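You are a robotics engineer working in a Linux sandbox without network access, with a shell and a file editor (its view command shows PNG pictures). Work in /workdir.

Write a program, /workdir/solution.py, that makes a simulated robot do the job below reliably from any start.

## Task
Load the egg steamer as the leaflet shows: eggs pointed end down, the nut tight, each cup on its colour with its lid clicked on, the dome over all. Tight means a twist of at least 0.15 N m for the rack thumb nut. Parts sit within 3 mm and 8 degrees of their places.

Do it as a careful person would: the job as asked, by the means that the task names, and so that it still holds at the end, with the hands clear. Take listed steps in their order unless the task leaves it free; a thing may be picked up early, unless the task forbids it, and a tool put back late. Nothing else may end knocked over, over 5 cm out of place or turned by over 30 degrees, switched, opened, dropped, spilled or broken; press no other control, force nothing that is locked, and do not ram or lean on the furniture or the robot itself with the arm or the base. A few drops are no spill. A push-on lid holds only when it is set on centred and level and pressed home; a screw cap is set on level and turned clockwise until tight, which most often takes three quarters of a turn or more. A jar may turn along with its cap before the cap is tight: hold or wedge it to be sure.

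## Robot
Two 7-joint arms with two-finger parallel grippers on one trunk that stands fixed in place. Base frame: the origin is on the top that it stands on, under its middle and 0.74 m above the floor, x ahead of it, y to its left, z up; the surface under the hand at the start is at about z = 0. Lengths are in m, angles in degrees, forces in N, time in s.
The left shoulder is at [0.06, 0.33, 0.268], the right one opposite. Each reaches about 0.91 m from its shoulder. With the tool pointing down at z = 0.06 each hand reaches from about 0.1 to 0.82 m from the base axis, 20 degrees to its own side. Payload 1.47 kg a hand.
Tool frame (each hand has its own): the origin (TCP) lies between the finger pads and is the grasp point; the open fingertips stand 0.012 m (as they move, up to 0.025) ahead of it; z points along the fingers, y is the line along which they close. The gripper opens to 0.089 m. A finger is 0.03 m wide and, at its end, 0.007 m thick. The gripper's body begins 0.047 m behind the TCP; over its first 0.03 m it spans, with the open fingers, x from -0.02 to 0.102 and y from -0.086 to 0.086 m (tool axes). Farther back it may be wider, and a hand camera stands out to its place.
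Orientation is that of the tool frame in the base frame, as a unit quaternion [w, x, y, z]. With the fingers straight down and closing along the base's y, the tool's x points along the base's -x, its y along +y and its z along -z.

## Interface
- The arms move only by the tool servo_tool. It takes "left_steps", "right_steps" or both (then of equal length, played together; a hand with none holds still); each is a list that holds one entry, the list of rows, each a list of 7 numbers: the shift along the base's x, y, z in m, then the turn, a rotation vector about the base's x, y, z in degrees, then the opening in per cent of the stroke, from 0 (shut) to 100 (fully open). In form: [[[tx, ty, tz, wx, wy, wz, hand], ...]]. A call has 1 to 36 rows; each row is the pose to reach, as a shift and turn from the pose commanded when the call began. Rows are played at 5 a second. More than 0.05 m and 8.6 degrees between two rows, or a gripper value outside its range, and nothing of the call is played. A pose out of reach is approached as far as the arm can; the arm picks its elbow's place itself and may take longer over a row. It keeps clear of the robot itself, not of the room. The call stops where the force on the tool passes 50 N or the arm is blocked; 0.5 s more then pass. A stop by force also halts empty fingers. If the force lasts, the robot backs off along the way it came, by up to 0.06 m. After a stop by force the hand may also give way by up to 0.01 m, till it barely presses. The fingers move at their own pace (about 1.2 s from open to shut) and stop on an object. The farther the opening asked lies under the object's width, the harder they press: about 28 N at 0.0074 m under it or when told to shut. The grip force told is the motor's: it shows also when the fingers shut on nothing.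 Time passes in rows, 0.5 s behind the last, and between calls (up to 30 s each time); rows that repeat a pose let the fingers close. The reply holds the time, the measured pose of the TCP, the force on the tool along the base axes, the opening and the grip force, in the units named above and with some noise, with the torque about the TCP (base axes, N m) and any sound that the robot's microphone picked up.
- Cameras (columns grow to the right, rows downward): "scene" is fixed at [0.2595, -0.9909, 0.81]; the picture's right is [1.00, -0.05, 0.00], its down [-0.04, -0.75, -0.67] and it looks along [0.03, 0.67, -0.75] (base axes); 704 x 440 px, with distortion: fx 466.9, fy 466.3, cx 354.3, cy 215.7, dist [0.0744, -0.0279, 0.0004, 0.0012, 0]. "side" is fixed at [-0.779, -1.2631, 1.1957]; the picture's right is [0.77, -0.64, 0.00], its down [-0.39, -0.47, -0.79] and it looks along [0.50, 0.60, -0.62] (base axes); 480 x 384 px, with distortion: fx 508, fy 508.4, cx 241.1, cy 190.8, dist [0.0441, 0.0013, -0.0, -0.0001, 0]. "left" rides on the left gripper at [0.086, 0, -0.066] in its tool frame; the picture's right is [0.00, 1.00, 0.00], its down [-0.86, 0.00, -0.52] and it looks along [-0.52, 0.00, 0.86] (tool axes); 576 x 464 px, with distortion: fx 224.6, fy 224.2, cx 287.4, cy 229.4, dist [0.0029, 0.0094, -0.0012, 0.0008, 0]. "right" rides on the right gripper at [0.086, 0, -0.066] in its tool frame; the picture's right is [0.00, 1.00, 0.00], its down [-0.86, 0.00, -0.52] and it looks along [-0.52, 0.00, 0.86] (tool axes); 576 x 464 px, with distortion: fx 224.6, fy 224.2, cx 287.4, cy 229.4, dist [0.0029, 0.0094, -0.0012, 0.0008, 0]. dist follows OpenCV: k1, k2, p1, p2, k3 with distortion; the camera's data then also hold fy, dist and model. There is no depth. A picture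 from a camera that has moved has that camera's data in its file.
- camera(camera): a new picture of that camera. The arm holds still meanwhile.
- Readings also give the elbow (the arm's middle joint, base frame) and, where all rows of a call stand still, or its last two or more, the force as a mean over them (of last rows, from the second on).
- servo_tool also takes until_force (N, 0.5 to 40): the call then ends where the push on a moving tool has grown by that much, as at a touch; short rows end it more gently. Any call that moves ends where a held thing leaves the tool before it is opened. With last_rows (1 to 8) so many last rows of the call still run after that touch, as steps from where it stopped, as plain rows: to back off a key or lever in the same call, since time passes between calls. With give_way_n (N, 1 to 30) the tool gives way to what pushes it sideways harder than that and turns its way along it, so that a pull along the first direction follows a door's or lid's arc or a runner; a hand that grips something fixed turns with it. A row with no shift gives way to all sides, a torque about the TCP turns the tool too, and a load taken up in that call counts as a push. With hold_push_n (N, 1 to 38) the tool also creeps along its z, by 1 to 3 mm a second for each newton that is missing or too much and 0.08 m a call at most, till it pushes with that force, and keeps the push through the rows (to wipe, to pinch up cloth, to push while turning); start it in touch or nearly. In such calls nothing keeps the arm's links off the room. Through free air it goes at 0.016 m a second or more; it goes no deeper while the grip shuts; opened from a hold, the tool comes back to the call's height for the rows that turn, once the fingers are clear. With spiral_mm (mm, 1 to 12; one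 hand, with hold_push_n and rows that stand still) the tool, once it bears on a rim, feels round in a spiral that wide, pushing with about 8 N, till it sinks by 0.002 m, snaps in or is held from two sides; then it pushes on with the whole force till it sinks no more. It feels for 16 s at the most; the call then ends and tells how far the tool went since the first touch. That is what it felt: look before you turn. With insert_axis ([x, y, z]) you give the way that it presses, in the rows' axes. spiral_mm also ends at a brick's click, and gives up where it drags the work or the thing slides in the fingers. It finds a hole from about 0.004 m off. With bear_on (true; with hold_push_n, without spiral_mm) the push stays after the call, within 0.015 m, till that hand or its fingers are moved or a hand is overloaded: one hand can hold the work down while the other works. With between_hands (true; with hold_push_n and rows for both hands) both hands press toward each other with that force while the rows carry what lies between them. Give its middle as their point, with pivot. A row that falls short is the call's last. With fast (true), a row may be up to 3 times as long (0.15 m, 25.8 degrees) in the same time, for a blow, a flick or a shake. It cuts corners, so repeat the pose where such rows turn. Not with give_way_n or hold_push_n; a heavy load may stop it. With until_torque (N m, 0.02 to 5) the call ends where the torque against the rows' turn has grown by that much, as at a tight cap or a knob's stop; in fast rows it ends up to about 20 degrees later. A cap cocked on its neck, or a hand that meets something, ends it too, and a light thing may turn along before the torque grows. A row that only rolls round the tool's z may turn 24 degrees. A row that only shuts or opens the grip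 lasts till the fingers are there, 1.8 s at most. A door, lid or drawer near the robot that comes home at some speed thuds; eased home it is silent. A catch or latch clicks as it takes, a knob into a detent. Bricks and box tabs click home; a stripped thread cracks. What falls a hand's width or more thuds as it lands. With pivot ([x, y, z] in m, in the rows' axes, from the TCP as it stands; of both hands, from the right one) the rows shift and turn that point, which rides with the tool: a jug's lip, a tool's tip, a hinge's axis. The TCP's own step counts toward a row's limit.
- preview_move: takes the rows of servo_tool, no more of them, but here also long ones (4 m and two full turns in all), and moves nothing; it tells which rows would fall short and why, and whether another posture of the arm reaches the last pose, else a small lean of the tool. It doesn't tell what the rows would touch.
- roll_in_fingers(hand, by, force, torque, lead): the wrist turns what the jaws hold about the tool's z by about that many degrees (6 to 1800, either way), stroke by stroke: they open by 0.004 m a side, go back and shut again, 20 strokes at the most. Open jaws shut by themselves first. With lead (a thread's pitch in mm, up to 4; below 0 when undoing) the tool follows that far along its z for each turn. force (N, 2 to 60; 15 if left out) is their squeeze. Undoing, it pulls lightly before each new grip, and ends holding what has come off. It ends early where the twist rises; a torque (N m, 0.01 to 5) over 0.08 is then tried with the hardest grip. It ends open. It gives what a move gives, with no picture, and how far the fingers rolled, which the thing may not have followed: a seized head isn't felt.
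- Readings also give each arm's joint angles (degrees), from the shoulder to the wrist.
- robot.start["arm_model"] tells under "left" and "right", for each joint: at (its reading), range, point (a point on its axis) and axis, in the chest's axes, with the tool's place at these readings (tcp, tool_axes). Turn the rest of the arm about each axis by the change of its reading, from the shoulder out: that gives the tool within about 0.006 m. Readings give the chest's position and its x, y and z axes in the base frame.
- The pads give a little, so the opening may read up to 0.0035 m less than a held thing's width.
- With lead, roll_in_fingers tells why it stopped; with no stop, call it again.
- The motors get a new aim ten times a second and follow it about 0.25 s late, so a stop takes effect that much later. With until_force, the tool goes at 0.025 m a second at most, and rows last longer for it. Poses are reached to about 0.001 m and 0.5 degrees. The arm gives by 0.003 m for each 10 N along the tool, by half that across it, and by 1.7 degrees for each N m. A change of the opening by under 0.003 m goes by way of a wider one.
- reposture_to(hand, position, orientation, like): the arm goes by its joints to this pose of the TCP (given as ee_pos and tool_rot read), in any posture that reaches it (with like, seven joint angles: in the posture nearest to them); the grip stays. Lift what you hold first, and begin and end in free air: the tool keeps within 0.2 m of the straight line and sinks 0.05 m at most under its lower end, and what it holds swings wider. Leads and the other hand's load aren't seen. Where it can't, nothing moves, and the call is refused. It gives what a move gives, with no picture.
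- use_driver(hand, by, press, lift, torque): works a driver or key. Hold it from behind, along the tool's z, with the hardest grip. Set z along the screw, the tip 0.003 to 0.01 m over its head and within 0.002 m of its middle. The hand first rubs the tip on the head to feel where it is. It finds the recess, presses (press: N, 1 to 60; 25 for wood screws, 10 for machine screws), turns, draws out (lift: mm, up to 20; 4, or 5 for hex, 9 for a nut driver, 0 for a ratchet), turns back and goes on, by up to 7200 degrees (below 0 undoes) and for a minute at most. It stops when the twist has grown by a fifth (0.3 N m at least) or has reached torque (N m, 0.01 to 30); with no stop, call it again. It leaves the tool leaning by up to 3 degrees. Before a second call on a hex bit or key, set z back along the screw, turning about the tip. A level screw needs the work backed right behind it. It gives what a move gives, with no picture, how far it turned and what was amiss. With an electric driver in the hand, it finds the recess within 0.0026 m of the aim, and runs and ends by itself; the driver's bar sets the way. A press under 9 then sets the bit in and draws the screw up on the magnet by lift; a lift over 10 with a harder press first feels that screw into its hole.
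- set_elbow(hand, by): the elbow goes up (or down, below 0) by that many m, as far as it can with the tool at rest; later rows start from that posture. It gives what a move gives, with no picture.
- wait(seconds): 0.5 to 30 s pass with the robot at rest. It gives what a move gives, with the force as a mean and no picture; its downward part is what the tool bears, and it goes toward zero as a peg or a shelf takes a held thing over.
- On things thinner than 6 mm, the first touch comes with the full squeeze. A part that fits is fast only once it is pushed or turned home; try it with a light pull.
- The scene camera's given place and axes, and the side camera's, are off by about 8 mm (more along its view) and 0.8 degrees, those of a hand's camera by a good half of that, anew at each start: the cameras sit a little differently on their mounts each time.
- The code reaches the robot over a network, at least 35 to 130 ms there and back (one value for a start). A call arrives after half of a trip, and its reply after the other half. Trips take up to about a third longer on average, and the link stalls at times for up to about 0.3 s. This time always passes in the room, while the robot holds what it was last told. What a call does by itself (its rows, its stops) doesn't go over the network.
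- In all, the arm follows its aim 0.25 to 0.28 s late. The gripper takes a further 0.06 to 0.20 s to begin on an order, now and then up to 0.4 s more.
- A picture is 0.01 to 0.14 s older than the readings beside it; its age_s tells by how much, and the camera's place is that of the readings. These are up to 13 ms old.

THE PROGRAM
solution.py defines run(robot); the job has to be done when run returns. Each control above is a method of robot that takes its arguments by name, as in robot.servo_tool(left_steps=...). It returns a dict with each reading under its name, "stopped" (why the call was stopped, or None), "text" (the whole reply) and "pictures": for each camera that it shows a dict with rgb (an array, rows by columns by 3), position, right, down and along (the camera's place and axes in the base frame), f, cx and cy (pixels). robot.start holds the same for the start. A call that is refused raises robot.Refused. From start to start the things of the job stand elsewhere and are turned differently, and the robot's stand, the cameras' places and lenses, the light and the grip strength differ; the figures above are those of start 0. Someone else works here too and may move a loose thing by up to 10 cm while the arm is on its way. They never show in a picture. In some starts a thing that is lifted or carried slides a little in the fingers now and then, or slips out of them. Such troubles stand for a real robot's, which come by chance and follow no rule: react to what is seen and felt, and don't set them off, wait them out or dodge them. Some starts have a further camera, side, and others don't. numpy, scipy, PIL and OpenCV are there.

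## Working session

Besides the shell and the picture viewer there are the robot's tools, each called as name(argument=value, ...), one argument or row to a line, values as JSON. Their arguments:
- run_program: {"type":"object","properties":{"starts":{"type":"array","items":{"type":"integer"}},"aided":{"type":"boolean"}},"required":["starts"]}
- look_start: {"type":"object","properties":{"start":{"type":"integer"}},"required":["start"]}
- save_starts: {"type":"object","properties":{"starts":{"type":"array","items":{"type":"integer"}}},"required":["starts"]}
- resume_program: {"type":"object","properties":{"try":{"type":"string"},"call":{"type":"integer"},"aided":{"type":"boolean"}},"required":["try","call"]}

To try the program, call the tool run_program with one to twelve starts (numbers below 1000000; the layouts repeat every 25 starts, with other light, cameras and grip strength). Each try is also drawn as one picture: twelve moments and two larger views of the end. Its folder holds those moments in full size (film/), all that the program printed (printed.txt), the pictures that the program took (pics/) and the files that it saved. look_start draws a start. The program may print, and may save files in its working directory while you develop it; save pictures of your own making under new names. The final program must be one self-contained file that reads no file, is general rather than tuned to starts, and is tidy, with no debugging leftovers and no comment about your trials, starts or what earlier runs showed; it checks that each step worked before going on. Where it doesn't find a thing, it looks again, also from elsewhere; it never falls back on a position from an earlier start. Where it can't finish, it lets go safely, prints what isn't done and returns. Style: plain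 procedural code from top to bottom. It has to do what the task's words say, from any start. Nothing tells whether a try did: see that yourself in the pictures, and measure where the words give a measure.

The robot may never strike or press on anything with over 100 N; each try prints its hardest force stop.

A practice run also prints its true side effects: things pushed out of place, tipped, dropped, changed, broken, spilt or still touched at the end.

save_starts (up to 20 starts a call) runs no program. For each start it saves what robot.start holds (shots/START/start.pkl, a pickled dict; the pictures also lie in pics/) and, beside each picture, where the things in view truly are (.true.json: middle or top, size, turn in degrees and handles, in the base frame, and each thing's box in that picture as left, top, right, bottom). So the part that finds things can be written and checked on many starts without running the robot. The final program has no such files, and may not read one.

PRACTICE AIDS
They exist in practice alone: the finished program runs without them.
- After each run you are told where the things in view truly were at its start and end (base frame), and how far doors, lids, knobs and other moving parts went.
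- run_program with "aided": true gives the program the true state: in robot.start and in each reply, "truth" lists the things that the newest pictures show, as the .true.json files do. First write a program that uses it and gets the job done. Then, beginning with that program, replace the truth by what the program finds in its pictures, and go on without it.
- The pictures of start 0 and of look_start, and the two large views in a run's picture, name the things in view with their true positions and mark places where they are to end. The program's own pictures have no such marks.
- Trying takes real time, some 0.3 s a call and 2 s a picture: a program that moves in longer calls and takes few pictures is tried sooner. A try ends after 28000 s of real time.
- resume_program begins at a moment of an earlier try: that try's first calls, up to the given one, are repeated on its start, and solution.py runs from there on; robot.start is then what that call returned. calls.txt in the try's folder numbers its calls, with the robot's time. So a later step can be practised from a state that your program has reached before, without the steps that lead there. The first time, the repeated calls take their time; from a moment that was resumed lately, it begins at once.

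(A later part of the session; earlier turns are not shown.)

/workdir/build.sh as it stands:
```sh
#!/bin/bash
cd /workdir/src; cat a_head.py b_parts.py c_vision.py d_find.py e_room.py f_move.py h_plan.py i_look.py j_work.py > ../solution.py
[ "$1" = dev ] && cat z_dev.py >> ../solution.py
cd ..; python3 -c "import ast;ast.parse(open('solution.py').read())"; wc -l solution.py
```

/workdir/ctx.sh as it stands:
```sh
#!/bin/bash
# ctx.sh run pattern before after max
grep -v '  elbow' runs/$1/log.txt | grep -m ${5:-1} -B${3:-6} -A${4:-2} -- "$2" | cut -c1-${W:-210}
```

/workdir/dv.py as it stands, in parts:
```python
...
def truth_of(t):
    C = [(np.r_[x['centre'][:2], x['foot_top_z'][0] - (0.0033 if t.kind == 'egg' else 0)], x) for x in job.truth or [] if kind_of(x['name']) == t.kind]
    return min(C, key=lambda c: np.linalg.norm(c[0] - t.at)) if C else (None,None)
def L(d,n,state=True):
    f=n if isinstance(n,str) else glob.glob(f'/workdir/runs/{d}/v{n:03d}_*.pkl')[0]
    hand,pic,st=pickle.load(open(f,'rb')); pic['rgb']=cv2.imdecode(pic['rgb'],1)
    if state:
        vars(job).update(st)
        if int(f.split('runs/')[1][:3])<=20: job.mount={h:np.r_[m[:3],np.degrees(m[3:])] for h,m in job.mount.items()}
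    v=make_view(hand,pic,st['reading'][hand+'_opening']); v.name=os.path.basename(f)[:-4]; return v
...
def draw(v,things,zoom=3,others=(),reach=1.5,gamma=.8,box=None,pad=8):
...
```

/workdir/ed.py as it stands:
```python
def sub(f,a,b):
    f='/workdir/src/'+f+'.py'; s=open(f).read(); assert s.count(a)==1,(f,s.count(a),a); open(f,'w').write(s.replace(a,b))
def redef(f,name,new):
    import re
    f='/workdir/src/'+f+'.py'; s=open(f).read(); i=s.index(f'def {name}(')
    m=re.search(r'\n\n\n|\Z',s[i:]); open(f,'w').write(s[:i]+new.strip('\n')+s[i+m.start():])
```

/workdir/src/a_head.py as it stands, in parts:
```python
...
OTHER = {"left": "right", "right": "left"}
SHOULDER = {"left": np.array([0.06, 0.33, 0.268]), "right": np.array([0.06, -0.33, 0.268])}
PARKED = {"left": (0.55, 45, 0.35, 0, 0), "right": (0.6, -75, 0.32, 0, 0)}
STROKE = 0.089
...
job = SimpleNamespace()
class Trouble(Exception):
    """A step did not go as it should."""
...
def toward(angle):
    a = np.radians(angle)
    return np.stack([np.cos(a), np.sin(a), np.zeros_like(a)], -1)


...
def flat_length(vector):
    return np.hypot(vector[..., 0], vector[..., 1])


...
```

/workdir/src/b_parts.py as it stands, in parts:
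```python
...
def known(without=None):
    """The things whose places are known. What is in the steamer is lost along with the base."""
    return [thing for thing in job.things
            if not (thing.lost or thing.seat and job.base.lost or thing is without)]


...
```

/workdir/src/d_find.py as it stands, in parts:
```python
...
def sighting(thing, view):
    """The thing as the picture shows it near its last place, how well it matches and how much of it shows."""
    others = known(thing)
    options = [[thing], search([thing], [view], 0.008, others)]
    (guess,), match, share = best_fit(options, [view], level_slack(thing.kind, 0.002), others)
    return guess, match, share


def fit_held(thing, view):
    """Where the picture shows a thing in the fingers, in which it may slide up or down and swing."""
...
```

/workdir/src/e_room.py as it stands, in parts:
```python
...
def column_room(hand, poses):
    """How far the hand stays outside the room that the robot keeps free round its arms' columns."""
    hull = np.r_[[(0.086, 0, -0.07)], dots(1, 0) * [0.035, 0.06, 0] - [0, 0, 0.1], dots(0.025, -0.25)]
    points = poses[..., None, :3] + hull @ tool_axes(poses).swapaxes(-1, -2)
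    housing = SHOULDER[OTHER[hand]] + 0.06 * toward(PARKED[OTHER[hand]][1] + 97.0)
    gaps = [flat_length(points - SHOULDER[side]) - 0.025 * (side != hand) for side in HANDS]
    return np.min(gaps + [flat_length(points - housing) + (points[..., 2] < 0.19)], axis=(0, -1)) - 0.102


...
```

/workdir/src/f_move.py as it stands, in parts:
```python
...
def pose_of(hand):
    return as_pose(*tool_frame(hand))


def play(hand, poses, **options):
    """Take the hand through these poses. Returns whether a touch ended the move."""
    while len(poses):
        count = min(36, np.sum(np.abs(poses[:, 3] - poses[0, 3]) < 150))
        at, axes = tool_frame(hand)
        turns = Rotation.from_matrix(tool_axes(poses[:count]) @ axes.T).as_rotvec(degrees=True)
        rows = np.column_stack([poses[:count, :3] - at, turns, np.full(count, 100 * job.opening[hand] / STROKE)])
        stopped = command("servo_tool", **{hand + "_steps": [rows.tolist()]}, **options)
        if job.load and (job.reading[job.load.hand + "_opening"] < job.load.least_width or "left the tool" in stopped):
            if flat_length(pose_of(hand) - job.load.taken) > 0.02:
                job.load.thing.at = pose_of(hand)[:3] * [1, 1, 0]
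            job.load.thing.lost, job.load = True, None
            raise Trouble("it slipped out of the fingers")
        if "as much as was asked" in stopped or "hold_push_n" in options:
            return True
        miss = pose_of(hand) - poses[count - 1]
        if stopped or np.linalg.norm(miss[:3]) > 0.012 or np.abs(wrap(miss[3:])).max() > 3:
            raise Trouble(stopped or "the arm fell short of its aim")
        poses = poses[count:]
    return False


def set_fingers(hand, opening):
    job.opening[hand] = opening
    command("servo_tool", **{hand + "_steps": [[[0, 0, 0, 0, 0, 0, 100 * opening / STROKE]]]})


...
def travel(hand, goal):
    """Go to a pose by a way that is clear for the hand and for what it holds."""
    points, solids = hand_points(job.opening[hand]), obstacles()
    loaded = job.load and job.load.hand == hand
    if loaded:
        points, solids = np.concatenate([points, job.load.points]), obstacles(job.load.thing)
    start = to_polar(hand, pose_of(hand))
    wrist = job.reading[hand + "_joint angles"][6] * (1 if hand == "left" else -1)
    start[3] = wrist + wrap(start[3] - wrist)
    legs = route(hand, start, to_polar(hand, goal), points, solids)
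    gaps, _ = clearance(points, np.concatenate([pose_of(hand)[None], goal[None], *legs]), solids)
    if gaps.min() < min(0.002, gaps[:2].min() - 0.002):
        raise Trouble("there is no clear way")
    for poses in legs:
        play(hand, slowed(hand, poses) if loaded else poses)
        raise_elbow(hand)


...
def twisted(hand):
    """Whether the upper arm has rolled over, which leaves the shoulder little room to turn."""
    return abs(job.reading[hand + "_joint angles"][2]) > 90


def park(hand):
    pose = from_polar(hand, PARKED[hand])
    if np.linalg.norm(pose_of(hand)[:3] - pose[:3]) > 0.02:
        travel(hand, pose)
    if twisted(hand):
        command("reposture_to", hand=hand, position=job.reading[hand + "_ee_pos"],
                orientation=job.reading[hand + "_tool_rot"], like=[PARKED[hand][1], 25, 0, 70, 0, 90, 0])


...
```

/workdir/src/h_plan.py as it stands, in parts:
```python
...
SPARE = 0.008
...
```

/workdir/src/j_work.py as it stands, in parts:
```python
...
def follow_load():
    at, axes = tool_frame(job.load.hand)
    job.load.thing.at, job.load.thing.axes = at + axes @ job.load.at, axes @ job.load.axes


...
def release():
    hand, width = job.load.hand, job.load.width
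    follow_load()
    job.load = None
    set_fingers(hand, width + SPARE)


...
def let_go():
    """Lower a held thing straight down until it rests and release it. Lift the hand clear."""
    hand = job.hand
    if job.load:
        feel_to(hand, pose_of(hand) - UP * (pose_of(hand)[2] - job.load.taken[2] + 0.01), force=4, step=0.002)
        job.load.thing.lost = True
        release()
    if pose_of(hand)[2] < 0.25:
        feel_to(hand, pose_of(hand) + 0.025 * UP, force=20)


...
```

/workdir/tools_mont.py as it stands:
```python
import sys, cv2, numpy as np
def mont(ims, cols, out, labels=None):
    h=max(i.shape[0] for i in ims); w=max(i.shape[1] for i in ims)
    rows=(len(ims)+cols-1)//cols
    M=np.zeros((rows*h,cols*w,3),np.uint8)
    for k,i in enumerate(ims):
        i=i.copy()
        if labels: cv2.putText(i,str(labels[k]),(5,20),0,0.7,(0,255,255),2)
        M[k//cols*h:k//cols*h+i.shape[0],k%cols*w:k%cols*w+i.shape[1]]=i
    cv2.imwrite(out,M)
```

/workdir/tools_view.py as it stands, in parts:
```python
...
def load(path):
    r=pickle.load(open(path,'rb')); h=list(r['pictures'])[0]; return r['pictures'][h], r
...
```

```bash
cd /workdir && ./ctx.sh 021_start8 '1056 look 77' 0 16; grep -h -E 'held cup ' runs/021*/log.txt; OMP_NUM_THREADS=1 python3 - <<'E'
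from dv import *
ims=[]
v=L('021_start8',72); t=job.failed[-1].thing; g,m,s=sighting(t,v); ims+=[draw(v,[t],box=400,pad=14),draw(v,[g],box=400,pad=14)]
v=L('021_start8',73); t=job.load.thing; follow_load(); g,m=fit_held(t,v); ims.append(draw(v,[g],box=400,pad=14)); print(truth_of(t))
for n in (74,75,76,77):
    v=L('021_start8',n); t=job.failed[-1].thing; ims.append(draw(v,[t],box=400,pad=14,others=known(t)))
mont(ims,4,'tmp/m.png')
E
```

```text
1056 look 77 look_at right call 392
1056 askew cup 3 6 m0.72 tilt3 [259.0, -297.6, 111.7] terr[-1.0, 0.4, -0.3] tilt4
1056    on_seat cup True [-1.2, -2.2, -0.9] tilt4.0 terr[-1.0, 0.4, -0.3] tilt4
1056 PLAN lid right lean 10 w 0.053 take 282 leave 108 cost 0.4 [171.2, -705.5, 0.0] call 392
1066 look 78 pick_up right call 395
1066    sight lid m0.88 s1.00 d [-0.5, 1.1, 0.0] 
1074 look 79 pick_up right call 401
1074    sight lid m0.66 s0.95 d [-0.1, 1.4, 0.0] 
1076    fingers 0.047 0.0537 13.4
1091 look 80 set_down right call 406
1091    held lid m0.77 d [-0.2, 0.0, 0.7] tilt0.2 
1091    track 8 m0.62 s0.06 [-0.3, 1.3, 0.0] y0.1 terr[0.8, 0.7, 0.0] tilt0 yaw1.2
1091    tier 7 m0.62 s1.00 tilt0.6 terr[-0.3, 0.5, 0.0] tilt0 yaw0.9
1091    fit cup m0.72 s0.67 [194.4, -279.1, 111.9] terr[0.4, -0.1, -0.1] tilt0
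1099    servo_tool right [0.1955, -0.2792, 0.1611] [-2.0, 0.3, 1.1] TOUCH ['heard: snap']
1099    insert lid True [-0.7, -0.2, 0.3] heard: snap
1100    fingers 0.061 0.0614 0.0
527    held cup rack m0.90 d [-0.2, 0.5, 0.5] tilt0.1 terr[-0.2, -0.5, 1.2] tilt0 yaw0.3
903    held cup m0.89 d [0.5, 0.5, -1.7] tilt0.4 terr[-0.1, 0.2, 1.3] tilt0
944    held cup m0.74 d [-0.3, 0.0, 0.0] tilt0.7 terr[-0.2, -0.1, 0.2] tilt0
995    held cup m0.91 d [-0.4, 0.3, 0.5] tilt0.4 terr[0.2, 0.3, 0.7] tilt0
1034    held cup m0.76 d [0.1, 0.1, -9.7] tilt0.2 terr[-0.2, 0.3, 1.2] tilt2
530    held cup rack m0.86 d [-0.2, 0.5, 0.5] tilt0.4 terr[-0.4, 0.3, 0.8] tilt1 yaw0.3
785    held cup m0.66 d [-0.0, 0.2, -0.4] tilt0.2 terr[-0.0, -0.1, -0.1] tilt0
827    held cup m0.62 d [0.3, -0.0, -0.0] tilt1.0 terr[0.5, -0.1, -0.2] tilt0
866    held cup m0.93 d [-0.1, 0.1, 0.4] tilt0.5 terr[0.5, -0.2, 0.4] tilt0
907    held cup m0.60 d [-0.2, 0.8, 0.3] tilt0.4 terr[0.2, 0.5, 0.7] tilt0
643    held cup rack m0.91 d [-0.0, 0.1, 0.3] tilt0.3 terr[0.3, 0.2, 0.6] tilt0 yaw0.5
947    held cup m0.82 d [-0.2, 0.3, -0.6] tilt0.7 terr[-1.0, 0.1, -0.2] tilt0
997    held cup m0.76 d [-0.6, -0.0, -0.5] tilt1.3 terr[-0.0, 0.0, 1.1] tilt2
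1046    held cup m0.67 d [-0.1, 0.2, 0.5] tilt0.9 terr[-0.4, 1.1, 0.6] tilt0
1093    held cup m0.81 d [-0.3, 0.2, -0.2] tilt0.3 terr[-0.1, -0.3, -0.0] tilt0
568    held cup rack m0.84 d [0.4, 0.4, 1.1] tilt0.4 terr[0.1, 0.7, 0.9] tilt0 yaw0.6
878    held cup m0.59 d [-0.4, 0.1, 0.5] tilt0.4 terr[-0.5, -0.4, 0.3] tilt0
929    held cup m0.64 d [-0.4, 0.2, 0.5] tilt0.2 terr[-0.7, 1.0, 0.7] tilt0
971    held cup m0.46 d [-0.0, -0.1, 0.7] tilt0.4 terr[0.1, 1.7, 0.6] tilt0
1020    held cup m0.43 d [0.0, 0.5, 0.9] tilt1.3 terr[0.4, 0.2, 3.3] tilt4
(array([ 0.26 , -0.298,  0.163]), {'name': 'green egg bite cup', 'centre': [0.26, -0.298, 0.18], 'size': [0.046, 0.046, 0.03], 'yaw': -64.0, 'tilt': 4, 'foot_top_z': [0.163, 0.197]})
```

View /workdir/tmp/m.png

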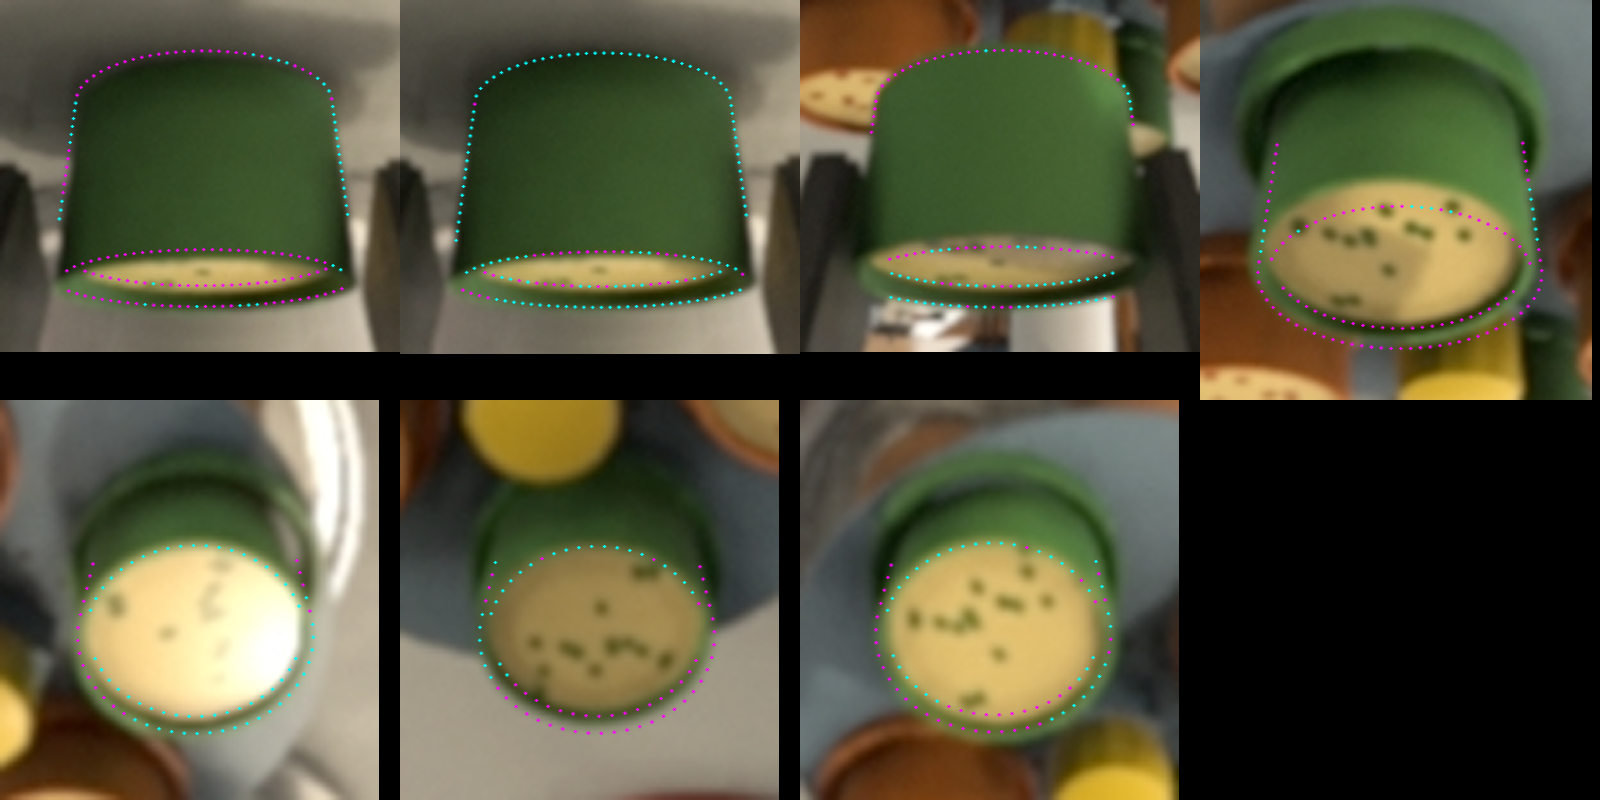

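```bash
cd /workdir && python3 - <<'E'
from ed import *
sub('a_head','''PARKED = {"left": (0.55, 45, 0.35, 0, 0), "right": (0.6, -75, 0.32, 0, 0)}''','''MIRROR = {"left": -1, "right": 1}
PARKED = {"left": (0.6, 75, 0.35, 0, 0), "right": (0.6, -75, 0.32, 0, 0)}''')
sub('e_room','''toward(PARKED[OTHER[hand]][1] + 97.0)''','''toward(PARKED[OTHER[hand]][1] - MIRROR[hand] * 97.0)''')
sub('f_move','''[6] * (1 if hand == "left" else -1)''','''[6] * -MIRROR[hand]''')
sub('f_move','''like=[PARKED[hand][1], 25, 0, 70, 0, 90, 0])''','''like=[MIRROR[hand] * PARKED[hand][1], 25, 0, 70, 0, 90, 0])''')
sub('f_move','''            if flat_length(pose_of(hand) - job.load.taken) > 0.02:
                job.load.thing.at = pose_of(hand)[:3] * [1, 1, 0]
            job.load.thing.lost, job.load = True, None
            raise Trouble("it slipped out of the fingers")
''','''            thing = release()
            thing.at, thing.lost = thing.at * [1, 1, 0], True
            raise Trouble("it slipped out of the fingers")
''')
sub('j_work','''    hand, width = job.load.hand, job.load.width
    follow_load()
    job.load = None
    set_fingers(hand, width + SPARE)
''','''    """Open the fingers. Returns the thing that they held."""
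    follow_load()
    load, job.load = job.load, None
    set_fingers(load.hand, load.width + SPARE)
    return load.thing
''')
sub('j_work','''        job.load.thing.lost = True
        release()
''','''        release().lost = True
''')
E
./build.sh dev; export OMP_NUM_THREADS=1; (python3 dev_plan.py 0 0 1 2 3 4 5 6 7 8 9 10 11 12 > tmp/a.txt & python3 dev_plan.py 0 13 14 15 16 17 18 19 20 21 22 23 24 > tmp/b.txt; wait); cat tmp/a.txt tmp/b.txt | sed -E 's/ (eg|cp|ld):[RL]-?[0-9]+\/0\.[0-9]//g'
```

```text
1575 solution.py
0  ek:L5/0.1 pt:L15/2.5 ck:L10/1.2 nt:L15/0.4 cp:R25/1.2 cp:R30/1.8 cp:R25/2.1 de:R0/0.0 rows 0 7s
1  ek:L5/0.3 pt:R5/0.4 ck:R-10/1.1 nt:R20/1.3 de:R0/0.0 rows 0 7s
2  ek:L10/0.5 pt:R5/0.8 ck:R0/0.9 nt:R5/0.3 cp:R30/2.0 de:R0/0.0 rows 0 6s
3  ek:R15/0.9 eg:R20/1.0 pt:R10/0.5 ck:R5/1.1 nt:L25/1.7 cp:R30/1.9 cp:R20/1.0 cp:R5/1.2 de:R0/0.0 rows 0 6s
4  ek:L0/0.4 pt:R0/0.2 ck:R0/0.8 nt:R5/0.4 de:R0/0.0 rows 0 7s
5  ek:L10/0.4 eg:R15/1.0 pt:R5/0.3 ck:R-5/0.9 nt:R20/1.3 de:R0/0.0 rows 0 6s
6  ek:L0/0.4 pt:R5/0.1 ck:R0/0.8 nt:R15/0.8 cp:R25/1.6 cp:R30/1.9 de:R0/0.0 rows 0 6s
7  ek:R10/0.7 pt:R10/0.6 ck:R5/0.9 nt:R5/0.1 cp:R5/1.3 cp:R30/1.7 de:R0/0.0 rows 0 6s
8  ek:R15/0.8 eg:R20/1.0 pt:R10/1.2 ck:R5/1.0 nt:L25/1.6 cp:R30/1.9 de:R0/0.0 rows 0 6s
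9  ek:R15/0.8 eg:R20/1.1 pt:R10/0.6 ck:R5/0.9 nt:R20/1.0 cp:R25/1.5 de:R0/0.0 rows 0 6s
10  ek:L5/0.2 pt:L10/0.4 ck:L10/1.1 nt:L20/0.7 cp:R25/1.1 cp:R25/1.1 de:R0/0.0 rows 0 7s
11  ek:L5/0.1 pt:R20/1.5 ck:L5/1.4 nt:L25/1.4 cp:R20/1.1 de:R0/0.0 rows 0 7s
12  ek:L0/0.3 pt:R10/0.5 ck:R0/0.8 nt:R10/0.2 cp:R30/1.7 cp:R25/1.6 de:R0/0.0 rows 0 7s
13  ek:R10/0.6 pt:R5/0.7 ck:R0/0.8 nt:R15/0.5 cp:R25/1.5 de:R0/0.0 rows 0 7s
14  ek:R10/0.5 pt:R5/0.5 ck:R0/0.8 nt:R20/0.9 cp:R25/1.3 de:R0/0.0 rows 0 5s
15  ek:L10/0.3 eg:L15/1.0 pt:R25/2.1 ck:R-15/1.4 nt:L10/0.6 cp:R25/1.6 cp:R30/1.7 cp:R25/1.4 de:R0/0.0 rows 0 5s
16  ek:L5/0.0 pt:L5/0.2 ck:L5/1.1 nt:L25/1.3 cp:R25/1.4 de:R0/0.0 rows 0 5s
17  ek:R5/0.4 pt:R15/1.1 ck:R-5/1.0 nt:R5/0.0 de:R0/0.0 rows 0 5s
18  ek:L0/0.6 pt:R15/0.7 ck:R0/0.9 nt:R15/0.5 cp:R30/1.7 de:R0/0.0 rows 0 5s
19  ek:R5/0.4 pt:R0/0.4 ck:R-5/1.1 nt:L25/1.8 de:R0/0.0 rows 0 5s
20  ek:L0/0.4 pt:R5/0.5 ck:R-10/1.0 nt:R20/1.0 cp:R25/1.1 de:R0/0.0 rows 0 5s
21  ek:L5/0.1 pt:R15/1.5 ck:L10/1.4 nt:L10/0.2 cp:R0/1.0 de:R0/0.0 rows 0 6s
22  ek:L5/0.4 pt:R5/0.1 ck:R-5/0.9 nt:R15/0.6 cp:R25/1.5 de:R0/0.0 rows 0 5s
23  ek:R10/0.5 pt:R-5/0.3 ck:R-5/0.9 nt:R5/0.0 cp:R25/1.2 cp:R25/1.7 de:R0/0.0 rows 0 5s
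24  ek:L10/0.2 eg:L20/1.1 pt:L20/1.0 ck:L10/1.1 nt:L25/1.2 cp:R30/1.9 cp:R20/1.1 de:R0/0.0 rows 0 5s
```

```bash
cd /workdir && OMP_NUM_THREADS=1 python3 - <<'E'
from dv import *
for d,c in (('018_start1',214),('018_start4',860),('018_start8',996)):
    for f in sorted(glob.glob(f'runs/{d}/v*.pkl')):
        r=pickle.load(open(f,'rb'))[2]['reading']
        if r['clock']>c: print(d,r['clock'],r['right_joint angles'],r['right_ee_pos']); break
for d in sorted(glob.glob('runs/021*')):
    S=set()
    for f in sorted(glob.glob(f'{d}/v*.pkl')):
        h,_,st=pickle.load(open(f,'rb')); r=st['reading']; o=OTHER[h]
        S.add((o[0],*np.round(r[o+'_joint angles'][:3]).astype(int).tolist()))
    print(d,sorted(S))
E
```

```text
018_start1 226.0 [14.9, 17.9, 55.7, 120.9, -14.7, 54.4, 42.8] [0.2289, 0.1061, 0.1246]
018_start4 866.7 [4.4, -50.2, 11.2, 158.1, 9.1, 71.8, -9.3] [0.2859, -0.2573, 0.2136]
018_start8 1004.3 [-72.7, -24.8, -1.9, 125.8, -0.8, 79.3, 0.5] [0.1503, -0.6689, 0.3199]
runs/021_start1 [('l', -28, 16, -21), ('l', -18, 18, -34), ('l', 3, 28, -68), ('l', 3, 28, -67), ('r', -58, 28, -25), ('r', -53, 30, -35)]
runs/021_start12 [('l', -40, 16, -7), ('l', -40, 16, -6), ('l', -39, 16, -7), ('l', -28, 16, -21), ('r', -57, 28, -27)]
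runs/021_start3 [('l', -41, 16, -5), ('l', -18, 17, -34), ('l', 1, 26, -64), ('l', 1, 26, -63), ('r', -58, 28, -25), ('r', -44, 34, -51)]
runs/021_start8 [('l', -26, 16, -23), ('l', -20, 17, -31), ('l', -3, 22, -56), ('l', -3, 22, -55), ('r', -59, 28, -24), ('r', -40, 38, -59)]
```

```bash
cd /workdir && python3 - <<'E'
from ed import *
redef('f_move','twisted','''
def arm_roll(hand):
    """How far the upper arm has rolled. The shoulder has then turned as far from the hand's heading."""
    return abs(job.reading[hand + "_joint angles"][2])
''')
sub('f_move','''    if twisted(hand):
        command''','''    if arm_roll(hand) > 15:
        command''')
sub('f_move','''    if twisted(hand):
        park''','''    if arm_roll(hand) > 90:
        park''')
E
./build.sh dev
```

```text
1575 solution.py
```

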